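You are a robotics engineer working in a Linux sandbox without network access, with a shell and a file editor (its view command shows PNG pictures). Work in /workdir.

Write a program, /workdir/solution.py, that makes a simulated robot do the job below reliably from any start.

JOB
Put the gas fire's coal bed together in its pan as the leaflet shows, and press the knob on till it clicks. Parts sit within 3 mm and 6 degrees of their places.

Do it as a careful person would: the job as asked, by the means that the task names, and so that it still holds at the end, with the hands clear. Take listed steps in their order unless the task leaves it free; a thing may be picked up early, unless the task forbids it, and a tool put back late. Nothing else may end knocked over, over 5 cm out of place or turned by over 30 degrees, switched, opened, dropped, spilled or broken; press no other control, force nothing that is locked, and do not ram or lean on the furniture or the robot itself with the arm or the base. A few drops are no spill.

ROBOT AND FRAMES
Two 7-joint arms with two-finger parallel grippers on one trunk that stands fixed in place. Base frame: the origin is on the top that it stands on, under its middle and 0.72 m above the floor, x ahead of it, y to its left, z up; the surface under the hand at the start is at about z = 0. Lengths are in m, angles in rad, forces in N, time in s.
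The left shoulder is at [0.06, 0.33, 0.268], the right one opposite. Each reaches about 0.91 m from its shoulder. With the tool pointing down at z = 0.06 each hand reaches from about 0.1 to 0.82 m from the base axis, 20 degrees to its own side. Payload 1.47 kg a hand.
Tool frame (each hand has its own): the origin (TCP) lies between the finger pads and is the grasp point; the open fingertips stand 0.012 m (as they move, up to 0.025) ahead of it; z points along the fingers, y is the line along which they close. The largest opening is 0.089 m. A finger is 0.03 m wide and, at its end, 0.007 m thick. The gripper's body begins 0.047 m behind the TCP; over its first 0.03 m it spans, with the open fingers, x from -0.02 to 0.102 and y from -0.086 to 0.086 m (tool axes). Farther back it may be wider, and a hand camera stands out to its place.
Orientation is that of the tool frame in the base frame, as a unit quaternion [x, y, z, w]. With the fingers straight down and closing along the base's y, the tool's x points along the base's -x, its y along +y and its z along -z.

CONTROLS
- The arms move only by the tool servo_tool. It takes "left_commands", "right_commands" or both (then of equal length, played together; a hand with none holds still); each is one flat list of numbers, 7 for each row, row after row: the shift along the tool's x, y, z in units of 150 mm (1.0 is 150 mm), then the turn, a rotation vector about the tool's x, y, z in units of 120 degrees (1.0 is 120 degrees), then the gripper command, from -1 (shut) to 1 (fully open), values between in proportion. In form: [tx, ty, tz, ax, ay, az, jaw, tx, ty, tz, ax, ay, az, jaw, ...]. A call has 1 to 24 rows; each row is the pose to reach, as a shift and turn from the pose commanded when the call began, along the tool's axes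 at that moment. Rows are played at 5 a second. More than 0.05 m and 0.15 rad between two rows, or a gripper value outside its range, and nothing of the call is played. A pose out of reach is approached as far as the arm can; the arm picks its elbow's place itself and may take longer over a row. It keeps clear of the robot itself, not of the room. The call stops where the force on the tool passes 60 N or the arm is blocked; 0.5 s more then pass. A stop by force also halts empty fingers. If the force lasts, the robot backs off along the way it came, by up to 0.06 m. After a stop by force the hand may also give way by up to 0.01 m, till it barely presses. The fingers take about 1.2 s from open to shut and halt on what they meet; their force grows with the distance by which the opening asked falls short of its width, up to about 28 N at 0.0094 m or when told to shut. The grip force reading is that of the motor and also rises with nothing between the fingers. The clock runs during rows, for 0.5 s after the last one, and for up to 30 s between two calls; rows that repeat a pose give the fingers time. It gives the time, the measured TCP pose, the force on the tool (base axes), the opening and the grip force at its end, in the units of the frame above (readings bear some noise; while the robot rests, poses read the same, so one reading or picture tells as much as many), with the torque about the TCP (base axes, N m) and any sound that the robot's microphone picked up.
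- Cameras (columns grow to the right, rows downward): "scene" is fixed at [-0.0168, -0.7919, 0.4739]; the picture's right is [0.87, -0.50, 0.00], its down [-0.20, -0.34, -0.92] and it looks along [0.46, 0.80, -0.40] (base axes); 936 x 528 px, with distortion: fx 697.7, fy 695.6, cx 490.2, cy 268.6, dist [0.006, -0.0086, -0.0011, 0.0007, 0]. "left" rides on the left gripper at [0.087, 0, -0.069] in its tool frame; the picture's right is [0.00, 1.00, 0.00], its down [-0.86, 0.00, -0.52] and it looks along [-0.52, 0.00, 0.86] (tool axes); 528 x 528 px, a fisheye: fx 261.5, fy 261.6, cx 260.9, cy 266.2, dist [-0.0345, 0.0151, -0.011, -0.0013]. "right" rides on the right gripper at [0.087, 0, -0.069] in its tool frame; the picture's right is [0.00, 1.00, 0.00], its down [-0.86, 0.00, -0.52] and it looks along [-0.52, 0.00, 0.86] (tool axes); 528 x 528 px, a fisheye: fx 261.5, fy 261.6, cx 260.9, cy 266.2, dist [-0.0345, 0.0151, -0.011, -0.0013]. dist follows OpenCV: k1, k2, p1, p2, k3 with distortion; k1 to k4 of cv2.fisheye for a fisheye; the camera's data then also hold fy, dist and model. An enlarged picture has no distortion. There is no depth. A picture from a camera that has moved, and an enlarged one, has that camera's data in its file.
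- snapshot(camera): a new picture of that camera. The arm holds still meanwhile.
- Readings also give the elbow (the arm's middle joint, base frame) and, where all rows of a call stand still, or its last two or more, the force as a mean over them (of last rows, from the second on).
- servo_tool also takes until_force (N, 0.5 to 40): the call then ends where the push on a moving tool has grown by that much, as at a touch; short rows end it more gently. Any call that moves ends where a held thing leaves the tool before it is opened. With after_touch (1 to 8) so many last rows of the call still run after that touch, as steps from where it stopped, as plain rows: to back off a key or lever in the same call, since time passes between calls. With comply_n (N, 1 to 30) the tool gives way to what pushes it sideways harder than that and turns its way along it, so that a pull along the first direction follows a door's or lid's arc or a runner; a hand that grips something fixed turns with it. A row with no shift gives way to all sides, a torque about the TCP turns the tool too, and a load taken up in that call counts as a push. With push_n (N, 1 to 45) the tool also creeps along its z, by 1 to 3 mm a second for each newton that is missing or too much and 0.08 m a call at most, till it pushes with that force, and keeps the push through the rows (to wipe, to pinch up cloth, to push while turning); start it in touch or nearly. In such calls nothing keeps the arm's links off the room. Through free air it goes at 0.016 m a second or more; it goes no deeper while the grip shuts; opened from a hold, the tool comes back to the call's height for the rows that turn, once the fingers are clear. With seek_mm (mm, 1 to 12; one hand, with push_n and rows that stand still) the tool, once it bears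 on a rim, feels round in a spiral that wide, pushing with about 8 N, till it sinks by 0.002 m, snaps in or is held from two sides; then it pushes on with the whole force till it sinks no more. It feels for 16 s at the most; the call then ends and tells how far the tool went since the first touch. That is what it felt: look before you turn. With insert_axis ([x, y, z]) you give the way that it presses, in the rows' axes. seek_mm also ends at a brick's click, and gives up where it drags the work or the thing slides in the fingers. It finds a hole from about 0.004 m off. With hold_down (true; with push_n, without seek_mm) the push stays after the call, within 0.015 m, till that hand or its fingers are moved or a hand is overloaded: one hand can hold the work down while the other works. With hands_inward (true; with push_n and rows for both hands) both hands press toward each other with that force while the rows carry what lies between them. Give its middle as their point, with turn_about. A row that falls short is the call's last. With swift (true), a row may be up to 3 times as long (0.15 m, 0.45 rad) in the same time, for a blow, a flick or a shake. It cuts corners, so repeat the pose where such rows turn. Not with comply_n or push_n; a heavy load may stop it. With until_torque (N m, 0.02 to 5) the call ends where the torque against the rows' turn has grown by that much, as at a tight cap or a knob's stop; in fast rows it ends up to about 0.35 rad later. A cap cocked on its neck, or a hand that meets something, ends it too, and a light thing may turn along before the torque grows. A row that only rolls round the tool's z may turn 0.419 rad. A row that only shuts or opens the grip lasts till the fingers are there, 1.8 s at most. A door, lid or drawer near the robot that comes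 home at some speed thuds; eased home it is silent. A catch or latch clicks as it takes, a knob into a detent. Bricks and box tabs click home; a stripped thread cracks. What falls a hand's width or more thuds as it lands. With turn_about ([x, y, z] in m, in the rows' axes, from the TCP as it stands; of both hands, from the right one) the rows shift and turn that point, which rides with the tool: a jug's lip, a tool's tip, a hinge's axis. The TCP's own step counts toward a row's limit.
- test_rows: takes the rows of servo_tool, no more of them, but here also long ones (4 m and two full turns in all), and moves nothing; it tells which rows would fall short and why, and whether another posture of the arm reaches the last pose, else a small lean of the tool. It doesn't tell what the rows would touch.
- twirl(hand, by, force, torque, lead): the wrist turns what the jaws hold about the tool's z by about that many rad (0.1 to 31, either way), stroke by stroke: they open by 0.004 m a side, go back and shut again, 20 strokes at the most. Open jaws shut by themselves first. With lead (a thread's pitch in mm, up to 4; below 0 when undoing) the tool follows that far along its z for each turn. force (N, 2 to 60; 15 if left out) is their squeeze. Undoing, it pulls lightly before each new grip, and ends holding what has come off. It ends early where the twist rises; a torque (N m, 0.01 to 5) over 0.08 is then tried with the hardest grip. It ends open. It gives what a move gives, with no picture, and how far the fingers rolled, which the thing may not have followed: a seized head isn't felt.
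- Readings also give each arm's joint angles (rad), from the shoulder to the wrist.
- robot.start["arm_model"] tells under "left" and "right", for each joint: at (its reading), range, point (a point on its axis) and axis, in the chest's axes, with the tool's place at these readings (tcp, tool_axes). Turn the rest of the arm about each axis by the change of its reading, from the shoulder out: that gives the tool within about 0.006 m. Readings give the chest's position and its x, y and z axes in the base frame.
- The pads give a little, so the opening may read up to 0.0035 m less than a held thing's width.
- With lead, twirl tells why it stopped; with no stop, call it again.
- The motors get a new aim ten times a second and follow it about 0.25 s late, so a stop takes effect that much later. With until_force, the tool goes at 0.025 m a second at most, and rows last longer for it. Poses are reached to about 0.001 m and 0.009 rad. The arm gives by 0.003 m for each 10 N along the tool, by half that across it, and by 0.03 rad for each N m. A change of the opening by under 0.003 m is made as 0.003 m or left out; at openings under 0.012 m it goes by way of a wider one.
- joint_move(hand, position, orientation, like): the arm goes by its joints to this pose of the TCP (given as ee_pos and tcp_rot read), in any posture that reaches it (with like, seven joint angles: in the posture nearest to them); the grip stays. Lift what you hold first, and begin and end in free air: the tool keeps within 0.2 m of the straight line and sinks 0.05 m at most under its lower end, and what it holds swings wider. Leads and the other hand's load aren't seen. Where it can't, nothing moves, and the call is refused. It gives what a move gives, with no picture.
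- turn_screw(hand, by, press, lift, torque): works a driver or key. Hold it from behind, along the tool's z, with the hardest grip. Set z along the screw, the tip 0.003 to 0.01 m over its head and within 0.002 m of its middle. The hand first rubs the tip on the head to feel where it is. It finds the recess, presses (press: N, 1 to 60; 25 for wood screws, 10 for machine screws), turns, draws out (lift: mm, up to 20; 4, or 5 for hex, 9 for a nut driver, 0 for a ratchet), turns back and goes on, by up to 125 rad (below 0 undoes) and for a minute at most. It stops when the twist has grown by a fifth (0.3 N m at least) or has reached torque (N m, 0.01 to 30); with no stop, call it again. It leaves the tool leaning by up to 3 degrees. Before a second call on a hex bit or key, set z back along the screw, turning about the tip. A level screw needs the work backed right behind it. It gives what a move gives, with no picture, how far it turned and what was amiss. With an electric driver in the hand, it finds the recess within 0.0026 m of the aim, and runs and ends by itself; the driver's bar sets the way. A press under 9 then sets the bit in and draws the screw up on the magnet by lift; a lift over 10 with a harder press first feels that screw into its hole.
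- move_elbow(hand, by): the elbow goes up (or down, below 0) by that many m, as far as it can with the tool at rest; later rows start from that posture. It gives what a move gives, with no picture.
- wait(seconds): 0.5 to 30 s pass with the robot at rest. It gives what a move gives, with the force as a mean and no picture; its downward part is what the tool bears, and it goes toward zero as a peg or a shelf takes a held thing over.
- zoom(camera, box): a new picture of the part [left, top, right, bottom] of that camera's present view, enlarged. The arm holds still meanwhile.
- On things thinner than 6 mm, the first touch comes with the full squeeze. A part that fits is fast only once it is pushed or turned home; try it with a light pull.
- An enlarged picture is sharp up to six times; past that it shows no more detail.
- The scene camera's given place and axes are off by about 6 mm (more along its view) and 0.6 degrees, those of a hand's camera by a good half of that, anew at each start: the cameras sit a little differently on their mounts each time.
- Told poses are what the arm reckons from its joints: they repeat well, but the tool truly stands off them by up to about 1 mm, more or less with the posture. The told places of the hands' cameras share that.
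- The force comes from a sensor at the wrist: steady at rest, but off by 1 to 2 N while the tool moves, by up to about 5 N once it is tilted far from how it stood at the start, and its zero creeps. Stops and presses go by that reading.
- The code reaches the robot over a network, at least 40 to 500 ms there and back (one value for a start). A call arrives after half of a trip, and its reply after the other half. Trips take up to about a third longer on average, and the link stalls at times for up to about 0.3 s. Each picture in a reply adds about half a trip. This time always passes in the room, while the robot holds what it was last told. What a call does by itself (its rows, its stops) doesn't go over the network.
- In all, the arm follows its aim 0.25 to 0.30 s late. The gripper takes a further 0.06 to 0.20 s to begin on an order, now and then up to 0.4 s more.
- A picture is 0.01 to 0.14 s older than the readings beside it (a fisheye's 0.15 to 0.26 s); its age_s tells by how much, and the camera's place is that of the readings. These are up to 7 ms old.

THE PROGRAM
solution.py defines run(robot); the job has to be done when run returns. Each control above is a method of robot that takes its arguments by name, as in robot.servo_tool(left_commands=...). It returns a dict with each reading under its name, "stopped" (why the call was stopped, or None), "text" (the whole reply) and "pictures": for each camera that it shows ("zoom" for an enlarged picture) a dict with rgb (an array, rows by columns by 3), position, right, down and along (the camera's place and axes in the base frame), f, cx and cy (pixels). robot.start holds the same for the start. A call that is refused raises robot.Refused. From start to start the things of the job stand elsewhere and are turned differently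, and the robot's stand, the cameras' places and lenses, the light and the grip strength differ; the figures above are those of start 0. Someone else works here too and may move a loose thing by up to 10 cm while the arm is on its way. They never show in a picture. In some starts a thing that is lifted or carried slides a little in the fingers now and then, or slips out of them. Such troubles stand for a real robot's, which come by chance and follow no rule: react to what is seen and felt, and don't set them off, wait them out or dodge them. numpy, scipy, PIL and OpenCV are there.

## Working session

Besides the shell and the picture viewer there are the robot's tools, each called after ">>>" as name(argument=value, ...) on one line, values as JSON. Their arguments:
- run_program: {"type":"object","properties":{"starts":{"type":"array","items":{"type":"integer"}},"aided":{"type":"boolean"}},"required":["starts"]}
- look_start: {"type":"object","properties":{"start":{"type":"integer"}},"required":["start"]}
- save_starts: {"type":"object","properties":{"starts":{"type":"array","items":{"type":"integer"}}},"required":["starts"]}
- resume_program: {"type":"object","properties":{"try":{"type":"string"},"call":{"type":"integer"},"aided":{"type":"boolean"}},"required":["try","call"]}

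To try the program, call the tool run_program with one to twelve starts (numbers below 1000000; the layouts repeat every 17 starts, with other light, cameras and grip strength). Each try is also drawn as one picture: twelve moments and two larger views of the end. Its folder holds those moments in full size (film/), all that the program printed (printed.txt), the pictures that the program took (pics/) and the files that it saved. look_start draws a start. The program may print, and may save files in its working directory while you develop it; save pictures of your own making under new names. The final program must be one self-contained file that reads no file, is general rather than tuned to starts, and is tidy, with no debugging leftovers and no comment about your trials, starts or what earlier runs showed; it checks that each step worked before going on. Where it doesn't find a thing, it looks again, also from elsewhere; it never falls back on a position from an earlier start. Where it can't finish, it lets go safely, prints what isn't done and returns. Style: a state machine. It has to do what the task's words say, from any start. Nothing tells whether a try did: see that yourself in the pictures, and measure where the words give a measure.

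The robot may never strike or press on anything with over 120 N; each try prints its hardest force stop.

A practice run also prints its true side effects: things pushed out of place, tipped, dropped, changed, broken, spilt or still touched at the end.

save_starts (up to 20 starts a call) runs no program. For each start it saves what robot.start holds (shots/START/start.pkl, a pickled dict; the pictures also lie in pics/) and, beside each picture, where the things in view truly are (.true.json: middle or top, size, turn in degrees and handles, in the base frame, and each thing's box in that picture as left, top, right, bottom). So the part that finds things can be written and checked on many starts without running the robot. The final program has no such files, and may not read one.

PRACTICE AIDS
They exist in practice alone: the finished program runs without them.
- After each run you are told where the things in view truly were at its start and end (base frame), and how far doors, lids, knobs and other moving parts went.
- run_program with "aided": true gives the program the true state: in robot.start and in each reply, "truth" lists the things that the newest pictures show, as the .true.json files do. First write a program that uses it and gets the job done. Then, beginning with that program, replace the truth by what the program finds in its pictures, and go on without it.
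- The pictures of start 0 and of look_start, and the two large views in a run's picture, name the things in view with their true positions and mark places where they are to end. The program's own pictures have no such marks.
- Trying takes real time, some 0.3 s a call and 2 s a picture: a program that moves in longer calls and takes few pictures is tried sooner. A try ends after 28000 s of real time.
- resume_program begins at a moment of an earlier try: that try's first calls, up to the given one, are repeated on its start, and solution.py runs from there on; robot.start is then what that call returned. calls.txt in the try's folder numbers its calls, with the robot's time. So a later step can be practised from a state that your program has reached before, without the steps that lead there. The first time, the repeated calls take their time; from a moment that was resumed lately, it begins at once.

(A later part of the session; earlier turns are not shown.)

```bash
cd /workdir && ls && cat build.sh && wc -l src/*.py && sh build.sh && wc -l solution.py final.py
```

```text
aided1.py
b1.txt
b2.txt
bench.py
body1.py
build.sh
cal1.pkl
cal1.py
cal2.py
cal3.py
cal4.py
cal5.py
coal1.py
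coal2.py
coal3.py
coal4.py
coal5.py
coal_22.pkl
coal_23.pkl
coal_24.pkl
coal_25.pkl
coal_26.pkl
coal_27.pkl
coal_28.pkl
coal_29.pkl
coal_30.pkl
coal_31.pkl
coal_32.pkl
coal_33.pkl
coal_34.pkl
coal_35.pkl
coal_36.pkl
coal_37.pkl
coal_38.pkl
coal_39.pkl
coal_40.pkl
coal_41.pkl
coal_42.pkl
coal_43.pkl
coalposes.pkl
coalsil.pkl
coalv_25.pkl
coalv_26.pkl
coalv_27.pkl
coalv_28.pkl
coalv_29.pkl
coalv_30.pkl
coalv_31.pkl
coalv_32.pkl
coalv_33.pkl
col.py
dev.py
dev.txt
devlog.py
drop.py
ed.py
exp1.py
exp2.py
exp3.py
exp_coal.py
exp_head.py
explib.py
final.py
fing.py
layouts.pkl
leaf1.py
lint.py
lsheet.py
mkresume.py
mont.py
mountR.pkl
mounts.pkl
paints.pkl
pics
plan_dev.py
reach.py
rel.pkl
rep.py
runs
sheet.py
shots
solution.py
src
src_v1
src_v2
start0
t1.py
t10.py
t11.py
t12.py
t13.py
t14.py
t15.py
t16.py
t17.py
t18.py
t19.py
t2.py
t20.py
t21.py
t22.py
t23.py
t24.py
t25.py
t26.py
t27.py
t28.py
t29.py
t3.py
t30.py
t31.py
t32.py
t33.py
t34.py
t35.py
t36.py
t37.py
t38.py
t39.py
t4.py
t40.py
t41.py
t42.py
t5.py
t6.py
t7.py
t8.py
t9.py
tab.py
v
cd /workdir; cat src/[a-h]_*.py devlog.py $1 > solution.py; cat src/[a-i]_*.py > final.py; python lint.py final.py; python -c "import solution"
   159 src/a_geom.py
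   302 src/b_kit.py
   181 src/c_view.py
   299 src/d_find.py
   182 src/e_arm.py
   300 src/f_plan.py
   338 src/g_scene.py
   428 src/h_job.py
     4 src/i_run.py
  2193 total
  2279 solution.py
  2193 final.py
  4472 total
```

```bash
cd /workdir && cat src/f_plan.py
```

```text
# ---------------------------------------------------------------- keeping clear

HIGHEST, CRUISE, CLEAR, NARROW, MARGIN = 0.42, 0.15, 0.025, 0.004, 0.002
LOOK_BACK = 0.07

COLUMN = Kind("column", Shape().solid(np.vstack([ring(64, -20, n=12), ring(64, 12, n=12)]), 0.0)
              .solid(np.vstack([ring(46, z, n=12) for z in (0, 330)]), 0.0))
MAST = Kind("mast", Shape().solid(np.vstack([ring(50, z, n=12) for z in (0, 100)]), 0.0)
            .solid(np.vstack([ring(25, z, n=12) for z in (0, 700)]), 0.0))


@functools.lru_cache(maxsize=None)
def hand_kind(opening_mm):
    return Kind("hand", hand_shape(opening_mm))


def hand_at(T, opening):
    return Thing(hand_kind(mm(opening)), T)


def whole_hand(opening):
    return np.vstack(hand_points(mm(opening)))


def clearance(points, things):
    return min((thing.gap(points) for thing in things), default=1.0)


def crowding(T, opening, things, table, margin=MARGIN):
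    """The cost of coming to T along the tool and of rising from it; infinite where the hand would touch."""
    fingers, body = (apply(T, p) for p in hand_points(mm(opening)))
    if body[:, 2].min() < table + 0.006 + margin or fingers[:, 2].min() < table - 0.001 + margin:
        return math.inf
    points = np.vstack([fingers, body])
    steps = [0.025 * UP] + [-back * T[:3, 2] for back in (0, 0.02, 0.045, LOOK_BACK)]
    gap = clearance(np.vstack([points + step for step in steps]), things)
    return math.inf if gap < margin else (max(0.0, 0.016 - gap) / 0.005) ** 2


def arches(arm, a, b, lowest):
    """Polar corners of ways from a to b that rise, go over and come down, the lowest first."""
    for height in np.arange(max(a[2], b[2], lowest), max(HIGHEST, a[2], b[2]) + 0.01, 0.03):
        for nearest, farthest in ((0.25 if abs(a[1] - b[1]) > 0.3 else 0.2, 1.0), (0.26, 0.5), (0.3, 0.36)):
            out, over = a.copy(), b.copy()
            for corner in (out, over):
                corner[0], corner[2] = np.clip(corner[0], nearest, farthest), height
                while arm.stretch(arm.placed(corner)) > ARM_LONGEST and corner[0] > 0.3:
                    corner[0] -= 0.005
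            yield [a, out, over, b]


def detours(a, b):
    """Polar corners of ways from a to b by other postures."""
    for radius, height, share in np.random.default_rng(0).uniform((0.28, 0.18, 0), (0.45, 0.36, 1), (24, 3)):
        out, over = (np.r_[radius, end[1], height, share * end[3:5], end[5]] for end in (a, b))
        yield [a, out, over, b]


def routes(arm, start, end, points, things, table, lowest=0.0):
    """Ways from start to end on which these points of the tool keep clear of the things and the table."""
    def gaps(poses):
        moved = np.vstack([apply(T, points) for T in poses])
        return np.minimum([thing.gap(moved) for thing in things] + [moved[:, 2].min() - table], CLEAR)

    a, b, at_ends = arm.polar(start), arm.polar(end), gaps([start, end])
    needed, tight = at_ends - 0.2 * np.abs(at_ends) - 0.001, []
    for ways in (arches(arm, a, b, lowest), detours(a, b)):
        clear = 0
        for corners in ways:
            poses = arm.sweep(corners) or [end]
            passed = poses + [between(p, q, 0.5) for p, q in zip([start] + poses, poses)]
            far = [T for T in passed if min(apart(T, start)[0], apart(T, end)[0]) >= 0.05]
            least, midway = gaps(passed), gaps(far).min() if far else CLEAR
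            if (least >= needed).all() and midway >= CLEAR:
                yield poses
                clear += 1
            elif (least >= np.minimum(needed, NARROW)).all() and midway >= NARROW:
                tight.append((-least.min() - midway, len(tight), poses))
            if clear == 4:
                break
    for _, _, poses in sorted(tight)[:4]:
        yield poses


def viewpoints(arm, target, distance, things, heading, slant):
    """Tool poses from which the hand's camera looks down on a point, or at a slant, the handiest first."""
    choices, twist = [], arm.polar(arm.aim)[5]
    for towards, lean, farther in itertools.product(np.radians(range(0, 360, 30)), (0.0, -0.3, 0.3), (0.0, 0.06)):
        T = tool_pose(target, towards, lean) @ pose((0.015 if slant else -0.07, 0, -distance - farther))
        cost = arm.strain(T) + 3 * abs(lean - 0.3 * slant) + 20 * farther + 4 * abs(wrap(towards - heading))
        if cost < math.inf and clearance(apply(T, whole_hand(FULL_OPENING)), things) > CLEAR:
            choices.append((cost + 0.3 * abs(arm.polar(T)[5] - twist), len(choices), T))
    return [T for _, _, T in sorted(choices)]


# ---------------------------------------------------------------- choosing a grip and a goal

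ROOMS_TO_GRIP = ((0.020, 0.0), (0.008, 3.0))
ROOM_TO_RELEASE = 0.010
STEEPEST = math.radians(66)
ROUNDABOUT, PER_TILT = 30.0, 16.0
MEETING_POINTS = ((0.33, 0.0, 0.21), (0.30, 0.0, 0.28))

Pick = collections.namedtuple("Pick", "cost thing arm grip opening")
Goal = collections.namedtuple("Goal", "cost way place taker", defaults=[None])


def cheapest(choices):
    return sorted((choice for choice in choices if choice.cost < math.inf), key=lambda choice: choice.cost)


def same_places(kind, where):
    """The poses in which a part fills the same place."""
    count = kind.turns or 24
    return [where @ flat(0, 0, 0, 2 * math.pi * i / count) for i in range(count)]


def varied(grip):
    for aside, back, pitch in itertools.product((0, -1, 1), (0, 1), (0, -1, 1)):
        tool = grip.tool @ pose((0.006 * aside, 0, -0.004 * back), (0, 0.13 * pitch, 0))
        yield Grip(tool, grip.width, grip.cost + 3 * abs(aside) + 6 * back + abs(pitch))


def effort(arm, T):
    if lean_of(T @ TOOL_DOWN) > STEEPEST:
        return math.inf
    return max(arm.strain(T), arm.strain(backed(T, LOOK_BACK)))


class Planner:
    """Weighs the ways to bring a part to a seat: straight, by way of the other hand, or by way of the table.

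    Without a seat the part is only to be put aside. Where it is `tight`, the hand may come up to other things, and
    slightly shifted and tipped grips are tried as well."""

    def __init__(self, scene, thing, seat, tight=False):
        self.scene, self.thing, self.kind, self.seat, self.tight = scene, thing, thing.kind, seat, tight
        self.others, self.table, self.margin = scene.others(thing), scene.table, 0.0 if tight else MARGIN
        self.placing_costs = {}

    def pick(self, arm, where, grip, others):
        T = where @ grip.tool
        cost = grip.cost + effort(arm, T)
        if cost == math.inf or crowding(T, grip.width, others, self.table, self.margin) == math.inf:
            return Pick(math.inf, self.thing, arm, grip, FULL_OPENING)
        crowded, opening = min((crowding(T, opening, others, self.table, self.margin) + extra, opening)
                               for room, extra in ROOMS_TO_GRIP for opening in [min(grip.width + room, FULL_OPENING)])
        return Pick(cost + crowded, self.thing, arm, grip, opening)

    def placing(self, arm, place, grip):
        """The cost of having the part at a place and letting go of it there."""
        T = place @ grip.tool
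        key = (arm.name, mm(grip.width), *(T.round(4).ravel() + 0.0))
        if key not in self.placing_costs:
            cost = effort(arm, T)
            if cost < math.inf:
                cost += crowding(T, grip.width + ROOM_TO_RELEASE, self.others, self.table, self.margin)
            self.placing_costs[key] = cost
        return self.placing_costs[key]

    def seatings(self, arm, grip):
        """A coal fits in any turn, but is put as the leaflet draws it wherever that can be done."""
        places = [] if self.seat is None else same_places(self.kind, self.seat)
        return cheapest(Goal(self.placing(arm, place, grip) + 12 * (turn > 0 and self.kind is COAL), "seat", place)
                        for turn, place in enumerate(places))

    def clear_of_others(self, place):
        return clearance(Thing(self.kind, place).surface, self.others)

    def passings(self, giver, grip):
        """Places in the air where both hands meet in a V and the other one takes the part for its seat."""
        taker, goals = self.scene.partner(giver), []
        for second in self.kind.grips:
            a, b = grip.tool[:3, 2], second.tool[:3, 2]
            onward = self.seatings(taker, second) if -0.6 < a @ b < 0.5 else []
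            if not onward:
                continue
            level = pose(rotvec=Rotation.align_vectors([(0, -giver.side, 0), -UP], unit([a - b, a + b]))[0].as_rotvec())
            level = shifted(level, -apply(level, (grip.tool[:3, 3] + second.tool[:3, 3]) / 2))
            for point, yaw in itertools.product(MEETING_POINTS, (0.0, -0.4, 0.4)):
                place = flat(*point, yaw) @ level
                cost = ROUNDABOUT + onward[0].cost + self.placing(giver, place, grip) + 20 * point[2] + abs(yaw)
                if cost < math.inf and self.clear_of_others(place) > CLEAR:
                    taking = self.pick(taker, place, second, self.others + [hand_at(place @ grip.tool, grip.width)])
                    cost += crowding(place @ grip.tool, grip.width + ROOM_TO_RELEASE,
                                     [hand_at(place @ second.tool, second.width)], self.table)
                    goals.append(Goal(cost + taking.cost, "hand", place, taking))
        return cheapest(goals)

    def landing(self, grip):
        """The pose nearest to upright in which the part can be put on the table in this grip, and its cost."""
        axis = grip.tool[:3, 2] - 0.001 * grip.tool[:3, 0]
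        swing = unit(np.cross(UP, axis)) * math.acos(np.clip(-axis[2], -1, 1))
        for share in np.linspace(0, 1, 19):
            lie = self.kind.resting(pose(rotvec=share * swing), self.table)
            T = lie @ grip.tool
            if lean_of(T @ TOOL_DOWN) < STEEPEST - 0.05 and crowding(T, grip.width, [], self.table, self.margin) == 0:
                break
        topples = self.kind in HOLDERS and share > 0
        cost = ROUNDABOUT + 10 + PER_TILT * lean_of(lie) + 100 * topples
        return shifted(lie, -apply(lie, self.kind.middle) * (1, 1, 0)), cost

    def spots(self):
        """Free places on the table, each with its cost: the best are roomy and handy for the arm by the seat."""
        aim = self.thing.middle if self.seat is None else self.seat[:3, 3]
        shoulder = min((arm.shoulder for arm in self.scene.arms), key=lambda point: np.linalg.norm(point - aim))
        spots = []
        for spot in self.scene.table_grid():
            room = clearance(np.array([[*spot, self.table + 0.02]]), self.others)
            cost = 120 * max(0.0, 0.08 + 0.6 * self.kind.radius - room) + 6 * np.linalg.norm(spot - self.thing.middle[:2])
            if room > 0.05:
                spots.append((cost + 25 * abs(np.linalg.norm(spot - shoulder[:2]) - 0.42), *spot))
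        return sorted(spots)

    def set_downs(self, arm, grip):
        lie, landing = self.landing(grip)
        spots = [spot for spot in self.spots if 0.22 < np.linalg.norm(spot[1:] - arm.shoulder[:2]) < 0.66]
        rough = cheapest(Goal(landing + cost + effort(arm, place @ grip.tool), "table", place)
                         for cost, x, y in spots[:8] for yaw in np.radians(range(0, 360, 30))
                         for place in [flat(x, y, 0, yaw) @ lie])
        return cheapest(goal._replace(cost=goal.cost + self.placing(arm, goal.place, grip) + max(0.0, 10 - 200 * room))
                        for goal in rough[:30] if (room := self.clear_of_others(goal.place)) > 0.015)

    def goals(self, arm, grip):
        """What an arm can do with the part in this grip, the best first."""
        straight = self.seatings(arm, grip)
        yield from (goal for goal in straight[:3] if goal.cost < ROUNDABOUT)
        yield from cheapest([goal for goal in straight[:3] if goal.cost >= ROUNDABOUT]
                            + self.passings(arm, grip)[:3] + self.set_downs(arm, grip)[:4])

    def picks(self):
        grips = self.kind.grips_at(self.thing.pose)
        if self.tight:
            grips = [other for grip in grips for other in varied(grip)]
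        return cheapest(self.pick(arm, self.thing.pose, grip, self.others) for arm in self.scene.arms for grip in grips)

    def straight_moves(self):
        return [(pick, goal) for pick in self.picks for goal in self.seatings(pick.arm, pick.grip)[:1]]

    def roundabout_moves(self):
        picks, most = sorted(self.picks, key=lambda pick: pick.cost + self.landing(pick.grip)[1]), 20 if self.tight else 6
        picks = [pick for arm in self.scene.arms for pick in [pick for pick in picks if pick.arm is arm][:most]]
        return [(pick, goal) for pick in picks
                for goal in self.passings(pick.arm, pick.grip)[:2] + self.set_downs(pick.arm, pick.grip)[:1]]

    def shifts(self):
        """Level shifts that bring the part to more room without meeting anything, each with its cost."""
        now, found = self.clear_of_others(self.thing.pose), []
        for along in ring(1000, 0, n=24):
            for distance in np.arange(0.01, 0.125, 0.01):
                room = self.clear_of_others(shifted(self.thing.pose, distance * along))
                if room < min(now, NARROW) - MARGIN or not self.scene.over_table(self.thing.middle + distance * along):
                    break
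                if distance > 0.025:
                    found.append((400 * max(0.0, 0.05 - room) + 20 * abs(distance - 0.08), distance, *along))
        return sorted(found)

    def shoves(self):
        """Ways to push the part along with shut fingers, for where it can't be gripped."""
        thing, found = self.thing, []
        low = np.r_[thing.middle[:2], self.kind.lowest(thing.pose) + 0.004]
        height = min(0.02, max(0.0, thing.middle[2] - low[2] - 0.01))
        best = {tuple(along): (cost, distance) for cost, distance, *along in reversed(self.shifts())}
        for (along, (cost, distance)), turn, lean in itertools.product(best.items(), range(4), (0.0, -0.26, -0.5, 0.26)):
            along, tips = np.array(along), low + (height + FINGER_HALF * abs(math.sin(lean))) * UP
            T = backed(tool_pose(tips, math.atan2(along[1], along[0]) + turn * math.pi / 2, lean), fingertip(0.0))
            while crowding(T, 0.0, [thing], -1.0, NARROW) == math.inf:
                T = shifted(T, -NARROW * along)
            way = [shifted(T, share * (distance + NARROW) * along) for share in np.linspace(0, 1, 5)]
            cost += max(crowding(each, 0.0, self.others, self.table) for each in way) + 6 * abs(lean) + 3 * (turn % 2 == 0)
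            grip, goal = Grip(inv(thing.pose) @ T, 0.0, 0.0), Goal(cost, "shove", way[-1] @ inv(T) @ thing.pose)
            found += [(Pick(effort(arm, T) + effort(arm, way[-1]), thing, arm, grip, 0.0), goal) for arm in self.scene.arms]
        return sorted((move for move in found if move_cost(move) < math.inf), key=move_cost)[:24]


def presses(scene, knob):
    """Ways to set shut fingers on the middle of the knob, the best first. Leaning ones touch it with their edge."""
    top, others, choices = apply(knob.pose, 2 * KNOB.middle), scene.others(knob), []
    for arm, heading, lean in itertools.product(scene.arms, np.radians(ALL_ROUND), (0.0, 0.2, 0.35)):
        T = tool_pose(top, heading, lean) @ pose((-0.9 * FINGER_HALF * (lean > 0), 0, -fingertip(0.0)))
        cost = arm.strain(T) + 20 * lean + (arm is not scene.active) + crowding(T, 0.0, others, scene.table)
        choices.append(Pick(cost, knob, arm, Grip(inv(knob.pose) @ T, 0.0, 0.0), 0.0))
    return cheapest(choices)


def move_cost(move):
    return move[0].cost + move[1].cost


def moves(scene, things, seat, tight=False):
    """Pairs of a pick and a goal for any of these parts, the best first."""
    planners, most = [Planner(scene, thing, seat, tight) for thing in things], 60 if tight else 24
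    straight = sorted((move for planner in planners for move in planner.straight_moves()), key=move_cost)[:most]
    yield from (move for move in straight if move_cost(move) < ROUNDABOUT)
    yield from sorted([move for move in straight if move_cost(move) >= ROUNDABOUT]
                      + [move for planner in planners for move in planner.roundabout_moves()], key=move_cost)[:most]
```

```bash
cd /workdir && cat src/g_scene.py
```

```text
# ---------------------------------------------------------------- what is known, and looking for the rest

LEVELS = (0.0, 0.034, 0.07)

# Places to look from, for either arm: radius, bearing, outward tilt and twist.
SURVEYS = ([(0.36, bearing, 0.0, -1.3) for bearing in (0.75, 0.0, -0.75)],
           [(0.25, bearing, 0.0, 0.0) for bearing in (-1.1, 0.0, 1.1)] + [(0.46, 0.5, 0.0, 0.0), (0.46, -0.4, 0.0, 0.0)],
           [(0.32, bearing, 0.5, 0.0) for bearing in (0.7, 0.0, -0.7)])


@functools.lru_cache(maxsize=14)
def overhead_of(view, height):
    return Overhead(view, height)


class Scene:
    """The things found so far, and the moves of the arms that serve to look at them."""

    def __init__(self, arms):
        self.arms, self.active = arms, arms[0]
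        self.robot_parts = [Thing(COLUMN, pose((*arm.shoulder[:2], 0))) for arm in arms] + [Thing(MAST, pose())]
        self.things, self.seated, self.ruled_out = [], [], []
        self.pan, self.table, self.ground = None, 0.0, None
        self.on_table = [thing.middle[:2] for thing in self.robot_parts]

    def of_kind(self, kind):
        return [thing for thing in self.things if thing.kind is kind]

    def loose_parts(self):
        return [thing for thing in self.things if thing.kind.depth and thing not in self.seated]

    def others(self, thing):
        return [other for other in self.things + self.robot_parts if other is not thing]

    def partner(self, arm):
        return self.arms[arm is self.arms[0]]

    def around(self, arm, thing):
        """The other things, with the other hand."""
        partner = self.partner(arm)
        return self.others(thing) + [hand_at(partner.tool, partner.opening)]

    def over_table(self, points):
        """Which points lie between things that stand on the table, and so are on it too."""
        sides = ConvexHull(self.on_table).equations
        return (points[..., :2] @ sides[:, :2].T + sides[:, 2]).max(axis=-1) < 0.001

    def table_grid(self):
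        grid = np.array(list(itertools.product(np.arange(0.1, 0.7, 0.03), np.arange(-1.0, 1.0, 0.03))))
        return grid[self.over_table(grid)]

    def hemmed_in(self, part):
        """Whether a part stands between an arm's column and the pan, where the laid bed would keep the hand off it."""
        by_column = clearance(part.middle[None], self.robot_parts) < 0.06
        return by_column and self.pan.gap(part.surface) < 0.12 and part.kind not in HOLDERS

    # -- moving about

    def travel(self, arm, end):
        """Go to a pose round all known things. Tells whether the tool got there."""
        points = whole_hand(max(arm.opening, arm.order))
        if arm.load:
            points = np.vstack([points, Thing(arm.load.kind, arm.in_hand).surface])
        lowest = CRUISE if not arm.load and apart(arm.aim, end)[0] > 0.12 else 0.0
        for poses in routes(arm, arm.aim, end, points, self.around(arm, arm.load), self.table, lowest):
            if arm.can_follow(poses):
                return arm.play(poses)
        return False

    def park(self, arm):
        if apart(arm.aim, arm.parked)[0] > 0.01 and not self.travel(arm, arm.parked):
            arm.move(raised(arm.aim, max(0.0, arm.parked[2, 3] - arm.aim[2, 3])), until_force=15)
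        strange = np.abs(np.array(arm.read("joint angles")) - PARKED_JOINTS).max() > 1.2
        if (strange or apart(arm.aim, arm.parked)[0] > 0.01) and arm.aim[2, 3] > 0.3:
            arm.unwind()

    def use(self, arm):
        """Make room for an arm."""
        self.park(self.partner(arm))
        self.active = arm

    def look_at(self, target, distance, heading, slant=False):
        """A view down on a point by the handier arm, or None."""
        def bother(arm):
            return np.linalg.norm(target[:2] - arm.shoulder[:2]) + (0.0 if arm is self.active else 0.35)

        for arm in sorted(self.arms, key=bother):
            for T in viewpoints(arm, target, distance, self.others(None), heading, slant)[:3]:
                self.use(arm)
                if self.travel(arm, T):
                    return arm.look()
        return None

    def look_round(self, target, distance, turns, slant=False):
        """Views on a point from several sides."""
        views = (self.look_at(target, distance, self.active.polar(pose(target))[1] + turn, slant) for turn in turns)
        return [view for view in views if view]

    def survey(self, arm, stations):
        self.use(arm)
        arm.order = FULL_OPENING
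        poses = [arm.placed([radius, arm.side * bearing, 0.34, 0, -tilt, arm.side * twist])
                 for radius, bearing, tilt, twist in stations]
        return [arm.look() for T in poses if self.travel(arm, T)]

    # -- finding

    def within_reach(self, points):
        distances = [np.linalg.norm(points[:, :2] - arm.shoulder[:2], axis=1) for arm in self.arms]
        return (np.min(distances, axis=0) < 0.75) & (points[:, 0] > -0.05)

    def belongs(self, views, thing):
        """From 0 to 1: how far the top round a thing looks like the top that the pan stands on."""
        if self.ground is None or not thing.kind.depth and thing.kind not in (RACK, STAND):
            return 1.0
        if self.pan.gap(thing.middle[None]) < thing.kind.radius + 0.05:
            return 1.0
        colours = colours_around(views, thing, self.table)
        return min(1.0, 0.3 + 2 * likeness(colours, [self.ground]).mean()) if len(colours) else 0.5

    def fits_in(self, thing):
        return not any(collide(thing, other) for other in self.others(thing))

    def seeds(self, views, kind, near, fallen):
        """Rough poses at which single views seem to show a thing of a kind besides the known ones."""
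        known = self.others(None)

        def free(points):
            ok = self.within_reach(points)
            if near is not None:
                ok &= np.linalg.norm(points[:, :2] - near[:2], axis=1) < 0.22
            for other in known:
                ok &= other.kind.shape.depth_of(apply(inv(other.pose), points)) < 0.002
            return ok

        def rough(rests, count):
            plane = self.table + (0.2 if kind is LEAFLET else 0.0)
            return [(view, guess) for view in views for rest in rests
                    for guess in overhead_of(view, plane).candidates(kind, raised(rest, self.table), free, count)]

        spread = RESTING if self.pan else RESTING * (1, 1, 5, 1, 1, 1)
        standing = raised(kind.lies[0], HOLDER_FLOOR if kind in HOLDERS else 0.0)
        seeds = [refine([view], guess, known, spread) for view, guess in rough([standing], 4)]
        if fallen:
            lying = rough([raised(lie, level) for lie in kind.lies for level in LEVELS], 2)
            lying.sort(key=lambda pair: -pair[1].score)
            seeds += [refine([view], guess, known, LOOSE, (10, 6, 3, 2)) for view, guess in lying[:48]]
        seeds.sort(key=lambda thing: -thing.score)
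        holder, places = HOLDERS.get(kind, (None, ()))
        return [Thing(kind, thing.pose @ place) for thing in self.of_kind(holder) for place in places] + seeds

    def guesses(self, views, kind, near=None, fallen=False):
        """Things of a kind that the views together seem to show, the likeliest first."""
        spread = LOOSE if fallen else RESTING if self.pan else RESTING * (1, 1, 5, 1, 1, 1)
        tried, found = [], []
        for seed in self.seeds(views, kind, near, fallen):
            showing = [view for view in views if in_sight(view, seed)]
            if showing and len(tried) < 14 and not any(alike(seed, other) for other in tried + self.ruled_out):
                tried.append(seed)
                thing = refine(showing, seed, self.others(None), spread, (10, 6, 3, 1.5) if fallen else (6, 3, 1.5))
                thing.score *= self.belongs(showing, thing)
                if thing.score > FAINT and self.fits_in(thing):
                    found.append(thing)
        centre = self.pan.middle if self.pan else np.zeros(3)
        return sorted(found, key=lambda thing: 0.6 * max(0.5, np.linalg.norm(thing.middle - centre)) - thing.score)

    def closer(self, guess):
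        """A thing as near views from several sides show it, in whatever way it lies."""
        kind, others, distance = guess.kind, self.others(guess), 0.07 + guess.kind.radius
        views = self.look_round(guess.middle, distance, (1.0, -1.0))
        if not views:
            return guess
        starts = spun(settled(guess, self.table), 18 if kind is COAL else 2)
        if not kind.turns:
            starts += spun(Thing(kind, pose(guess.middle - kind.middle)), len(starts))
        thing = best_of(views, starts, others, RESTING * (1, 1, 2, 1, 1, 1), (10, 5, 3, 1.5))
        thing = lengthwise(views, thing, others, RESTING)
        if kind.depth and (thing.score < PLAIN or lean_of(thing.pose) > 0.01):
            views += self.look_round(thing.middle, distance, (-1.9, 0.0, 1.9), slant=True)
            thing = refine(views, thing, others, RESTING, (3, 1.5))
            lying = best_of(views, [guess, thing], others, LOOSE, (8, 4, 2, 1.5))
            lying = lengthwise(views, lying, others, LOOSE) if kind.turns else tumbled(views, lying, others)
            if lying.score > 1.08 * thing.score:
                thing = lying
        thing = settled(rolled_right(views, thing, others), self.table)
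        thing.score *= self.belongs(views, thing)
        return thing

    def find(self, kind, views, near=None, fallen=False):
        """Look for one more thing of a kind in these views, and from close by where they leave doubt."""
        large = kind in (PAN, LEAFLET)
        guesses = self.guesses(views, kind, near, fallen)
        fresh = (guess for guess in guesses if not any(alike(guess, other, 0.02, 0.3) for other in self.ruled_out))
        for guess in itertools.islice(fresh, 3):
            thing = guess if large or (guess.score > SURE and not fallen) else self.closer(guess)
            thing = thing if large else settled(thing, self.table)
            if thing.score > (FAIR if large else GOOD) and self.fits_in(thing):
                self.things.append(thing)
                self.add_holder(thing, views)
                if kind not in (RACK, STAND):
                    self.on_table.append(thing.middle[:2])
                return thing
            self.ruled_out.append(guess)
        return None

    def add_holder(self, part, views):
        """Note the holder in which a part stands, if it isn't known yet."""
        holder, places = HOLDERS.get(part.kind, (None, ()))
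        if holder and lean_of(part.pose) < 0.05 and clearance(part.pose[None, :3, 3], self.of_kind(holder)) > 0:
            starts = [Thing(holder, holder.resting(part.pose @ inv(place), self.table)) for place in places]
            thing = best_of([view for view in views if in_sight(view, part)] or views, starts, self.things)
            if thing.score > FAIR and self.fits_in(thing):
                self.things.append(thing)

    def review(self, views, near):
        """Bring the loose things round a point up to date. Forgets and gives the parts that are there no more."""
        gone = []
        for thing in self.of_kind(RACK) + self.of_kind(STAND) + self.loose_parts():
            showing = [view for view in views if in_sight(view, thing)]
            if showing and np.linalg.norm((thing.middle - near)[:2]) < 0.22 + thing.kind.radius:
                seen = refine(showing, thing, self.others(thing), RESTING, (10, 5, 3, 1.5), 0.6)
                if seen.score > GOOD:
                    thing.pose = settled(seen, self.table).pose
                elif thing.kind.depth:
                    gone.append(thing)
        self.things = [thing for thing in self.things if thing not in gone]
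        return gone

    def hunt(self, kind, near=None):
        """Look for a thing of a kind afresh: round a point if one is given, then all over the table."""
        self.ruled_out, fallen = [], kind.depth > 0
        if near is not None:
            views = self.look_round(np.r_[near[:2], self.table], 0.22, (1.0, 0.0, -1.0))
            gone = self.review(views, near)
            gone = [part for part in gone if not self.find(part.kind, views, part.middle)]
            self.ruled_out = []
            thing = self.find(kind, views, near, fallen)
            for part in gone:
                self.find(part.kind, views, part.middle, fallen=True)
            if thing:
                return thing
        for stations in SURVEYS:
            for arm in (self.active, self.partner(self.active)):
                if thing := self.find(kind, self.survey(arm, stations), None, fallen):
                    return thing
        return None

    # -- the pan

    def calibrate(self, arm):
        """Look at the pan from three sides to learn how the hand's camera sits. Gives the views if that worked."""
        self.use(arm)
        radius, bearing = arm.polar(self.pan.pose)[:2]
        views = []
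        for twist, tilt_x, tilt_y, distance in ((-1.5, -0.3, 0, 0.27), (1.5, 0.3, 0, 0.27), (0, 0, -0.25, 0.19)):
            over = arm.placed([radius, bearing, self.table, tilt_x, tilt_y, twist]) @ pose((-0.04, 0, -distance))
            polar = arm.polar(over)
            polar[0] = max(polar[0], 0.2)
            while polar[0] > 0.2 and (arm.stretch(arm.placed(polar)) > ARM_LONGEST - 0.04 or clearance(
                    apply(arm.placed(polar), whole_hand(FULL_OPENING)), self.others(None)) < CLEAR):
                polar[0] -= 0.01
            if self.travel(arm, arm.placed(polar)):
                views.append(arm.look())
        if len(views) < 2:
            return []
        correction, pan = calibrate(views, self.pan, self.others(self.pan))
        if pan.score < GOOD:
            return []
        arm.mount, self.pan.pose, self.table = arm.mount @ correction, pan.pose, pan.pose[2, 3]
        self.ground = (np.median(colours_around(views, pan, self.table), axis=0), (0.45, 0.15, 0.05))
        return views

    def shift_pan(self, where):
        for thing in self.seated:
            thing.pose = where @ inv(self.pan.pose) @ thing.pose
        self.pan.pose = where

    def follow_pan(self, views):
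        """Bring the pan's pose up to date from near views. Tells whether they show it about where it was."""
        level = Thing(PAN, flat(*self.pan.pose[:2, 3], self.table, yaw_of(self.pan.pose)))
        pan = refine(views, level, self.others(self.pan), PAN_DRIFT, (4, 2, 1.5), 0.0)
        if pan.score < GOOD:
            starts = [Thing(PAN, shifted(level.pose, step)) for step in ring(10, 0, n=6)]
            pushed = best_of(views, starts, self.others(self.pan), RESTING, (10, 5, 3, 1.5), 0.0)
            if pushed.score > max(FAIR, 1.25 * pan.score):
                pan = pushed
        if pan.score > FAINT:
            self.shift_pan(pan.pose)
        return pan.score > FAINT

    def find_pan_again(self):
        """Look whether the pan is still at its place, and for it elsewhere if not. Tells whether it was found."""
        if self.follow_pan(self.look_round(self.pan.middle, 0.2, (1.0, -1.0))):
            return True
        known = [self.pan] + self.seated
        self.things = [thing for thing in self.things if thing not in known]
        found = self.hunt(PAN, self.pan.middle)
        self.things = known + [thing for thing in self.things if thing is not found]
        if found:
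            self.shift_pan(found.pose)
        return found is not None

    # -- checking

    def recheck(self, view, thing):
        """Bring a thing's pose up to date from a near view. Tells whether it is still about there."""
        upright = lean_of(thing.pose) < 0.01
        starts = spun(thing) if thing.kind is COAL and upright else [thing]
        spread = RESTING * (0.5, 0.5, 0.15, 1, 1, 0.5) if upright else LOOSE * 0.35
        others = self.around(view.arm, thing)
        seen = lengthwise([view], best_of([view], starts, others, spread), others, spread)
        if seen.score > FAIR:
            thing.pose = settled(seen, self.table).pose
        return seen.score > FAIR

    def sits(self, thing, foot):
        """Look whether a part is in its seat, given in the pan's frame, and note where it is."""
        kind, others, views = thing.kind, self.others(thing), []
        heading = yaw_of(self.active.aim)
        for turn in (0.8, -0.8, 2.4):
            view = self.look_at(apply(self.pan.pose @ foot, kind.middle), 0.06 + 0.7 * kind.radius, heading + turn)
            if not view:
                continue
            views.append(view)
            self.follow_pan(views)
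            seat = self.pan.pose @ foot
            inside = refine(views, Thing(kind, seat), others, IN_SEAT, (3, 2, 1.5))
            starts = [thing, inside] + [Thing(kind, raised(seat, share * kind.depth)) for share in (0.5, 1)]
            free = lengthwise(views, best_of(views, starts, others, LOOSE * 0.6, (6, 3, 2, 1.5)), others, LOOSE * 0.6)
            seen = rolled_right(views, inside if inside.score > 0.9 * free.score else free, others)
            thing.pose, thing.score = seen.pose, seen.score
            if seen.score > (0.6 if kind is COAL else FAIR) and in_place(seen, seat):
                return True
        seen = self.closer(thing)
        thing.pose, thing.score = seen.pose, seen.score
        return seen.score > GOOD and in_place(seen, self.pan.pose @ foot)
```

```bash
cd /workdir && cat src/h_job.py src/i_run.py
```

```text
# ---------------------------------------------------------------- the job

MOST_ATTEMPTS = 14
LIFT, HOVER, MOST_SLIDE = 0.015, 0.010, 0.008
KNOB_PUSH = 45

# Where to try, from the seat's middle in the pan's frame, while a part lands on the seat's rim.
PROBES = 1.2 * MM * np.array([(0, 0, 0), (0, 0, 0), (0, 1, 0), (0, -1, 0), (1, 0, 0), (-1, 0, 0),
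                              (1, 1, 0), (-1, -1, 0), (1, -1, 0), (-1, 1, 0)])


class Job:
    """The state machine. Each state is a method that gives the next one, or None at the end."""

    def __init__(self, robot):
        self.robot, readings = robot, dict(robot.start)
        self.arms = [Arm(robot, readings, name) for name in ("left", "right")]
        self.scene = Scene(self.arms)
        self.views = []
        self.placed = [None] * len(STEPS)
        self.attempts = collections.Counter()
        self.step = None                    # the step that the part in work is for; None if it is put aside
        self.pick = self.goal = self.origin = None
        self.carries = self.misses = 0
        self.inspected = True
        self.trouble = ""

    def run(self):
        state = self.start
        while state:
            try:
                state = state()
            except self.robot.Refused as refusal:
                state = self.report if self.trouble else self.fail(f"the robot refused a call ({refusal})")

    def fail(self, trouble):
        self.trouble = trouble
        return self.finish

    @property
    def arm(self):
        return self.pick.arm

    @property
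    def part(self):
        return self.pick.thing

    @property
    def clicked(self):
        return any("snap" in sound or "click" in sound for arm in self.arms for sound in arm.heard)

    # -- getting to know the table

    def start(self):
        for arm in self.arms:
            arm.move(raised(arm.aim, max(0.0, 0.33 - arm.aim[2, 3])))
        for arm in sorted(self.arms, key=lambda arm: -arm.side * arm.polar(arm.aim)[1]):
            self.scene.park(arm)
        return self.find_pan

    def find_pan(self):
        scene = self.scene
        for arm in self.arms:
            views = scene.survey(arm, SURVEYS[0]) or [arm.look()]
            arm.mount = mount_by_fingers(views)
            self.views += views
        best = max(self.views, key=lambda view: max((pan.score for pan in scene.guesses([view], PAN)), default=0))
        scene.pan = scene.find(PAN, [best]) or scene.hunt(PAN)
        if not scene.pan:
            return self.fail("the pan was not found")
        scene.table = scene.pan.pose[2, 3]
        if not scene.find(LEAFLET, self.views):
            scene.hunt(LEAFLET)
        return self.calibrate

    def calibrate(self):
        views = [view for arm in self.arms[::-1] for view in self.scene.calibrate(arm) or self.scene.calibrate(arm)]
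        self.views += views
        return self.take_stock if views else self.fail("the cameras got no good view of the pan")

    def take_stock(self):
        scene, parts = self.scene, [kind for kind, _ in STEPS]
        for leaflet in scene.of_kind(LEAFLET):
            leaflet.pose = refine([v for v in self.views if in_sight(v, leaflet)] or self.views, leaflet, []).pose
        for kind in [RACK, STAND] + parts:
            scene.find(kind, self.views)
        for kind in parts:
            if len(scene.of_kind(kind)) < parts.count(kind):
                scene.hunt(kind)
        return self.choose

    # -- choosing

    def foot(self, step):
        """A step's seat in the pan's frame. A coal goes midway between its place and the hole under it."""
        kind, foot = STEPS[step]
        for support in self.scene.of_kind(SUPPORT) if kind is COAL else ():
            own = inv(self.scene.pan.pose) @ support.pose
            offsets = (apply(own, [(x, 0, 0) for x in HOLES]) - foot[:3, 3]) * (1, 1, 0)
            foot = shifted(foot, min(offsets, key=np.linalg.norm) / 2)
        return foot

    def seat(self, step):
        return None if step is None else self.scene.pan.pose @ self.foot(step)

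    def options(self, step):
        """Series of moves that serve a step, in the order to try them; each with the step, or None if it makes room."""
        scene, kind, seat = self.scene, STEPS[step][0], self.seat(step)
        loose, entering = scene.loose_parts(), [Thing(kind, raised(seat, height)) for height in (0.0, 0.025)]
        wanted = [part for part in loose if part.kind is kind]
        blocking = [part for part in loose if clearance(part.surface, entering) < 0.003]
        groups = []
        if step == 0 and self.attempts[step] <= 4:
            groups.append(([part for part in loose if part not in wanted and scene.hemmed_in(part)], None))
        if len(blocking) > 1 or any(part not in wanted for part in blocking):
            groups.append((blocking, None))
        groups += [([part for part in blocking if part in wanted], step),
                   ([part for part in wanted if scene.pan.gap(part.surface) < 0.02], step), (wanted, step)]
        for (group, purpose), tight in itertools.product(groups, (False, True)):
            yield moves(scene, group, self.seat(purpose), tight), purpose
        for part in wanted:
            yield Planner(scene, part, None).shoves(), None
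        near_by = [part for part in loose if clearance(part.surface, wanted + entering) < 0.035]
        yield moves(scene, [part for part in near_by if part not in wanted] or near_by, None), None

    def choose(self):
        scene = self.scene
        if not self.inspected:
            return self.inspect
        if all(self.placed):
            return self.finish if self.clicked and self.attempts["press"] else self.press
        step = self.placed.index(None)
        kind = STEPS[step][0]
        self.attempts[step] += 1
        if self.attempts[step] > MOST_ATTEMPTS:
            return self.fail(f"the {kind.name} would not go into its place")
        if not any(thing.kind is kind for thing in scene.loose_parts()):
            return self.choose if scene.hunt(kind) else self.fail(f"no {kind.name} was found")
        for series, self.step in self.options(step):
            for self.pick, self.goal in series:
                scene.use(self.arm)
                if self.feasible():
                    return self.approach
        self.attempts["stuck", step] += 1
        if self.attempts["stuck", step] > 2:
            return self.fail(f"there is no way to take the {kind.name} to its place")
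        self.pick = Pick(0.0, next(part for part in scene.loose_parts() if part.kind is kind), scene.active, None, 0.0)
        return self.look_again

    def feasible(self):
        """Ask the robot whether the arm can go to the part and on to the goal."""
        arm, scene, hand = self.arm, self.scene, whole_hand(self.pick.opening)
        pick, place = self.part.pose @ self.pick.grip.tool, self.goal.place @ self.pick.grip.tool
        rise = self.part.kind.depth + LIFT
        lifted = arm.lifted(pick, rise)
        there = next(routes(arm, arm.aim, backed(pick, LOOK_BACK), hand, scene.others(None), scene.table, CRUISE), None)
        if self.goal.way == "shove":
            return there and arm.can_follow(there, [pick, place], [backed(place, LOOK_BACK)])
        over = next(routes(arm, lifted, raised(place, rise), hand, scene.others(self.part), scene.table), None)
        return there and over and arm.can_follow(there, [pick, lifted], over, [place])

    # -- taking a part

    def come_near(self, pick):
        pick.arm.order = pick.opening
        return self.scene.travel(pick.arm, backed(pick.thing.pose @ pick.grip.tool, LOOK_BACK))

    def back_off(self, arm):
        arm.move(backed(arm.aim, LOOK_BACK), 0.02)

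    def take(self, pick):
        """Go in and close the fingers on a part. Tells whether they hold it; if not, the hand has backed off."""
        _, thing, arm, grip, opening = pick
        expected, target = Thing(thing.kind, thing.pose), thing.pose @ grip.tool
        arm.move(backed(target, LOOK_BACK - 0.01))
        if arm.move(target, 0.005, until_force=10) and self.scene.recheck(arm.look(), thing):
            if alike(thing, expected, 0.004, 0.1):
                arm.grip(0.0)
                if abs(arm.opening - grip.width) < 0.006:
                    arm.load, arm.gripped, arm.slide = thing, inv(grip.tool), np.zeros(6)
                    return True
                arm.grip(opening)
        self.back_off(arm)
        return False

    def let_go(self, arm):
        if arm.load:
            arm.load.pose, arm.load = arm.tool @ arm.in_hand, None
        arm.grip(arm.opening + ROOM_TO_RELEASE + 0.002)
        self.back_off(arm)

    def watch_part(self):
        """Look how the held part sits in the fingers. Gives the view, or None if they are empty."""
        arm, part = self.arm, self.part
        view = arm.look()
        if not arm.holding:
            return None
        slide, part.score = sighted_in_hand(view, part.kind, arm.gripped, arm.slide)
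        if part.score > FAINT:
            arm.slide = slide
        part.pose = view.tool @ arm.in_hand
        return view

    def approach(self):
        planned = Thing(self.part.kind, self.part.pose)
        if not self.come_near(self.pick):
            self.scene.park(self.arm)
            return self.choose
        if not self.scene.recheck(self.arm.look(), self.part):
            return self.look_again
        if not alike(self.part, planned, 0.006, 0.12):
            return self.choose
        return self.shove if self.goal.way == "shove" else self.grasp

    def shove(self):
        """Push a part that can't be gripped gently to where there is more room."""
        arm, start = self.arm, backed(self.arm.aim, -LOOK_BACK)
        arm.grip(0.0)
        if arm.move(start, 0.005, until_force=6):
            arm.move(self.goal.place @ self.pick.grip.tool, 0.005, until_force=6)
            self.part.pose = shifted(self.part.pose, arm.tool[:3, 3] - start[:3, 3])
        self.back_off(arm)
        return self.locate

    def grasp(self):
        return self.lift if self.take(self.pick) else self.locate

    def lift(self):
        arm = self.arm
        for each in self.arms:
            each.heard.clear()
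        self.origin, self.carries = self.part.pose, 0
        if not arm.move(arm.lifted(arm.aim, self.part.kind.depth + LIFT), 0.008, until_force=20) and arm.holding:
            return self.put_down
        if not self.watch_part():
            return self.lost
        return self.carry if arm.slide[2] < MOST_SLIDE else self.put_back

    def put_back(self):
        """The part has slid toward the fingertips: put it back to take it anew, if it goes back to its place."""
        arm = self.arm
        arm.move(self.tool_for(self.origin, -0.008), 0.002, until_force=4)
        if arm.holding and arm.tool[2, 3] - self.tool_for(self.origin)[2, 3] > 0.005:
            return self.retreat
        self.let_go(arm)
        return self.locate

    # -- carrying it

    def tool_for(self, place, height=0.0):
        """The tool's pose with the held part so far above a place."""
        return raised(place @ inv(self.arm.in_hand), height)

    def carry(self):
        arm, kind = self.arm, self.part.kind
        self.carries += 1
        seat = self.seat(self.step) if self.carries <= 4 else None
        grip = Grip(inv(arm.in_hand), self.pick.grip.width, 0.0)
        ways = {"seat": (kind.depth + 0.025, self.align), "hand": (0.0, self.hand_over), "table": (0.025, self.set_down)}
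        for self.goal in Planner(self.scene, self.part, seat, tight=True).goals(arm, grip):
            height, state = ways[self.goal.way]
            if self.scene.travel(arm, self.tool_for(self.goal.place, height)):
                self.goal, self.misses = self.goal._replace(place=inv(self.scene.pan.pose) @ self.goal.place), 0
                return state
            if not self.watch_part():
                return self.lost
        return self.put_down

    def hand_over(self):
        scene, giver, taking = self.scene, self.arm, self.goal.taker
        if not self.watch_part():
            return self.lost
        if self.come_near(taking) and self.watch_part() and scene.recheck(taking.arm.look(), self.part):
            if self.take(taking):
                self.let_go(giver)
                self.pick = taking
        scene.use(self.arm)
        return self.carry if self.watch_part() else self.lost

    def set_down(self):
        if not self.watch_part():
            return self.lost
        lowest = self.part.kind.lowest(self.part.pose)
        self.arm.move(raised(self.arm.aim, self.scene.table - lowest - 0.01), 0.003, until_force=4)
        self.let_go(self.arm)
        return self.locate

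    def lower_to_touch(self, arm):
        arm.move(raised(arm.aim, self.scene.table - arm.aim[2, 3]), 0.005, until_force=5)
        self.let_go(arm)

    def put_down(self):
        """Put the part down where it is."""
        self.lower_to_touch(self.arm)
        self.inspected = False
        return self.locate

    # -- seating it

    def seated_tool(self, height=0.0):
        return self.tool_for(self.scene.pan.pose @ shifted(self.goal.place, PROBES[self.misses]), height)

    def align(self):
        arm = self.arm
        for _ in range(4):
            view = self.watch_part()
            if not view:
                return self.lost
            if not self.scene.follow_pan([view]):
                self.step, self.inspected = None, False
                return self.carry
            hover = self.seated_tool(self.part.kind.depth + HOVER)
            distance, angle = apart(hover, arm.tool)
            if not arm.move(hover, 0.006, until_force=8):
                return self.retreat
            if distance < 0.003 and angle < 0.025:
                break
        return self.insert

    def retreat(self):
        self.arm.move(raised(self.arm.aim, 0.02), 0.01)
        return self.carry if self.watch_part() else self.lost

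    def insert(self):
        arm, depth = self.arm, self.part.kind.depth
        arm.move(self.seated_tool(depth + 0.004), 0.005, until_force=6)
        arm.move(self.seated_tool(-0.01), 0.002, until_force=6)
        if not arm.holding:
            return self.lost
        if arm.tool[2, 3] - self.seated_tool()[2, 3] < 0.5 * depth:
            return self.release
        if self.misses == len(PROBES) - 1:
            self.step = None
            return self.retreat
        self.misses += 1
        arm.move(raised(arm.aim, HOVER), 0.01)
        return self.align

    def release(self):
        self.let_go(self.arm)
        return self.check

    def check(self):
        """Turned as it was put in, the part has to be at the very place of its step."""
        foot = shifted(self.goal.place, STEPS[self.step][1][:3, 3] - self.goal.place[:3, 3])
        if not self.scene.sits(self.part, foot):
            return self.choose if self.part.score > GOOD else self.look_again
        self.placed[self.step] = self.part
        self.scene.seated.append(self.part)
        return self.choose

    # -- finding a part again

    def lost(self):
        self.let_go(self.arm)
        self.inspected &= self.scene.pan.gap(self.part.middle[None]) > 0.15
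        return self.look_again

    def locate(self):
        scene, part = self.scene, self.part
        seen = scene.closer(part)
        if seen.score < GOOD:
            return self.look_again
        part.pose = seen.pose
        return self.choose

    def look_again(self):
        self.scene.things.remove(self.part)
        if not self.scene.hunt(self.part.kind, self.part.middle):
            return self.fail(f"the {self.part.kind.name} was not found again")
        return self.choose

    # -- the end

    def press(self):
        """Push the knob home with shut fingers. They give way sideways, for it binds under a side load."""
        scene, knob = self.scene, self.placed[-1]
        self.attempts["press"] += 1
        if self.attempts["press"] > 4:
            return self.fail("the knob did not click")
        for _, _, arm, grip, _ in presses(scene, knob)[:8]:
            scene.use(arm)
            arm.order, T = 0.0, knob.pose @ grip.tool
            if scene.travel(arm, raised(T, 0.02)):
                arm.grip(0.0)
                arm.move(raised(T, -0.008), 0.003, until_force=6)
                for push, rows in ((KNOB_PUSH, 20), (1, 12)):
                    arm.play([arm.aim] * rows, push_n=push, comply_n=2)
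                arm.move(raised(T, 0.04), 0.02)
                break
        self.inspected = False
        return self.choose

    def inspect(self):
        """Look at each part that was put in; one that has left its seat is to be put in again."""
        scene, self.inspected = self.scene, True
        if not scene.find_pan_again():
            return self.fail("the pan was not found again")
        for step, thing in enumerate(self.placed):
            if not thing or (thing.kind is KNOB and self.clicked):
                continue
            own, place = inv(scene.pan.pose) @ thing.pose, STEPS[step][1]
            foot = min(same_places(thing.kind, place), key=lambda foot: apart(foot, own)[1])
            if not scene.sits(thing, flat(*place[:3, 3], yaw_of(foot if thing.kind.turns else own))):
                self.placed[step] = None
                scene.seated.remove(thing)
                if thing.score < GOOD:
                    scene.things.remove(thing)
                    scene.hunt(thing.kind, thing.middle)
        return self.choose

    def finish(self):
        for arm in (self.scene.active, self.scene.partner(self.scene.active)):
            if arm.holding:
                self.lower_to_touch(arm)
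            self.scene.park(arm)
        return self.report

    def report(self):
        undone = [kind.name for (kind, _), thing in zip(STEPS, self.placed) if not thing]
        if not undone and self.clicked and not self.trouble:
            print("The coal bed is laid and the knob has clicked on.")
            return None
        print(f"Not finished: {self.trouble}. Not in place: {', '.join(undone) or 'nothing'}.",
              f"The knob has {'' if self.clicked and self.placed[-1] else 'not '}clicked on.")
        return None


def run(robot):
    Job(robot).run()
```

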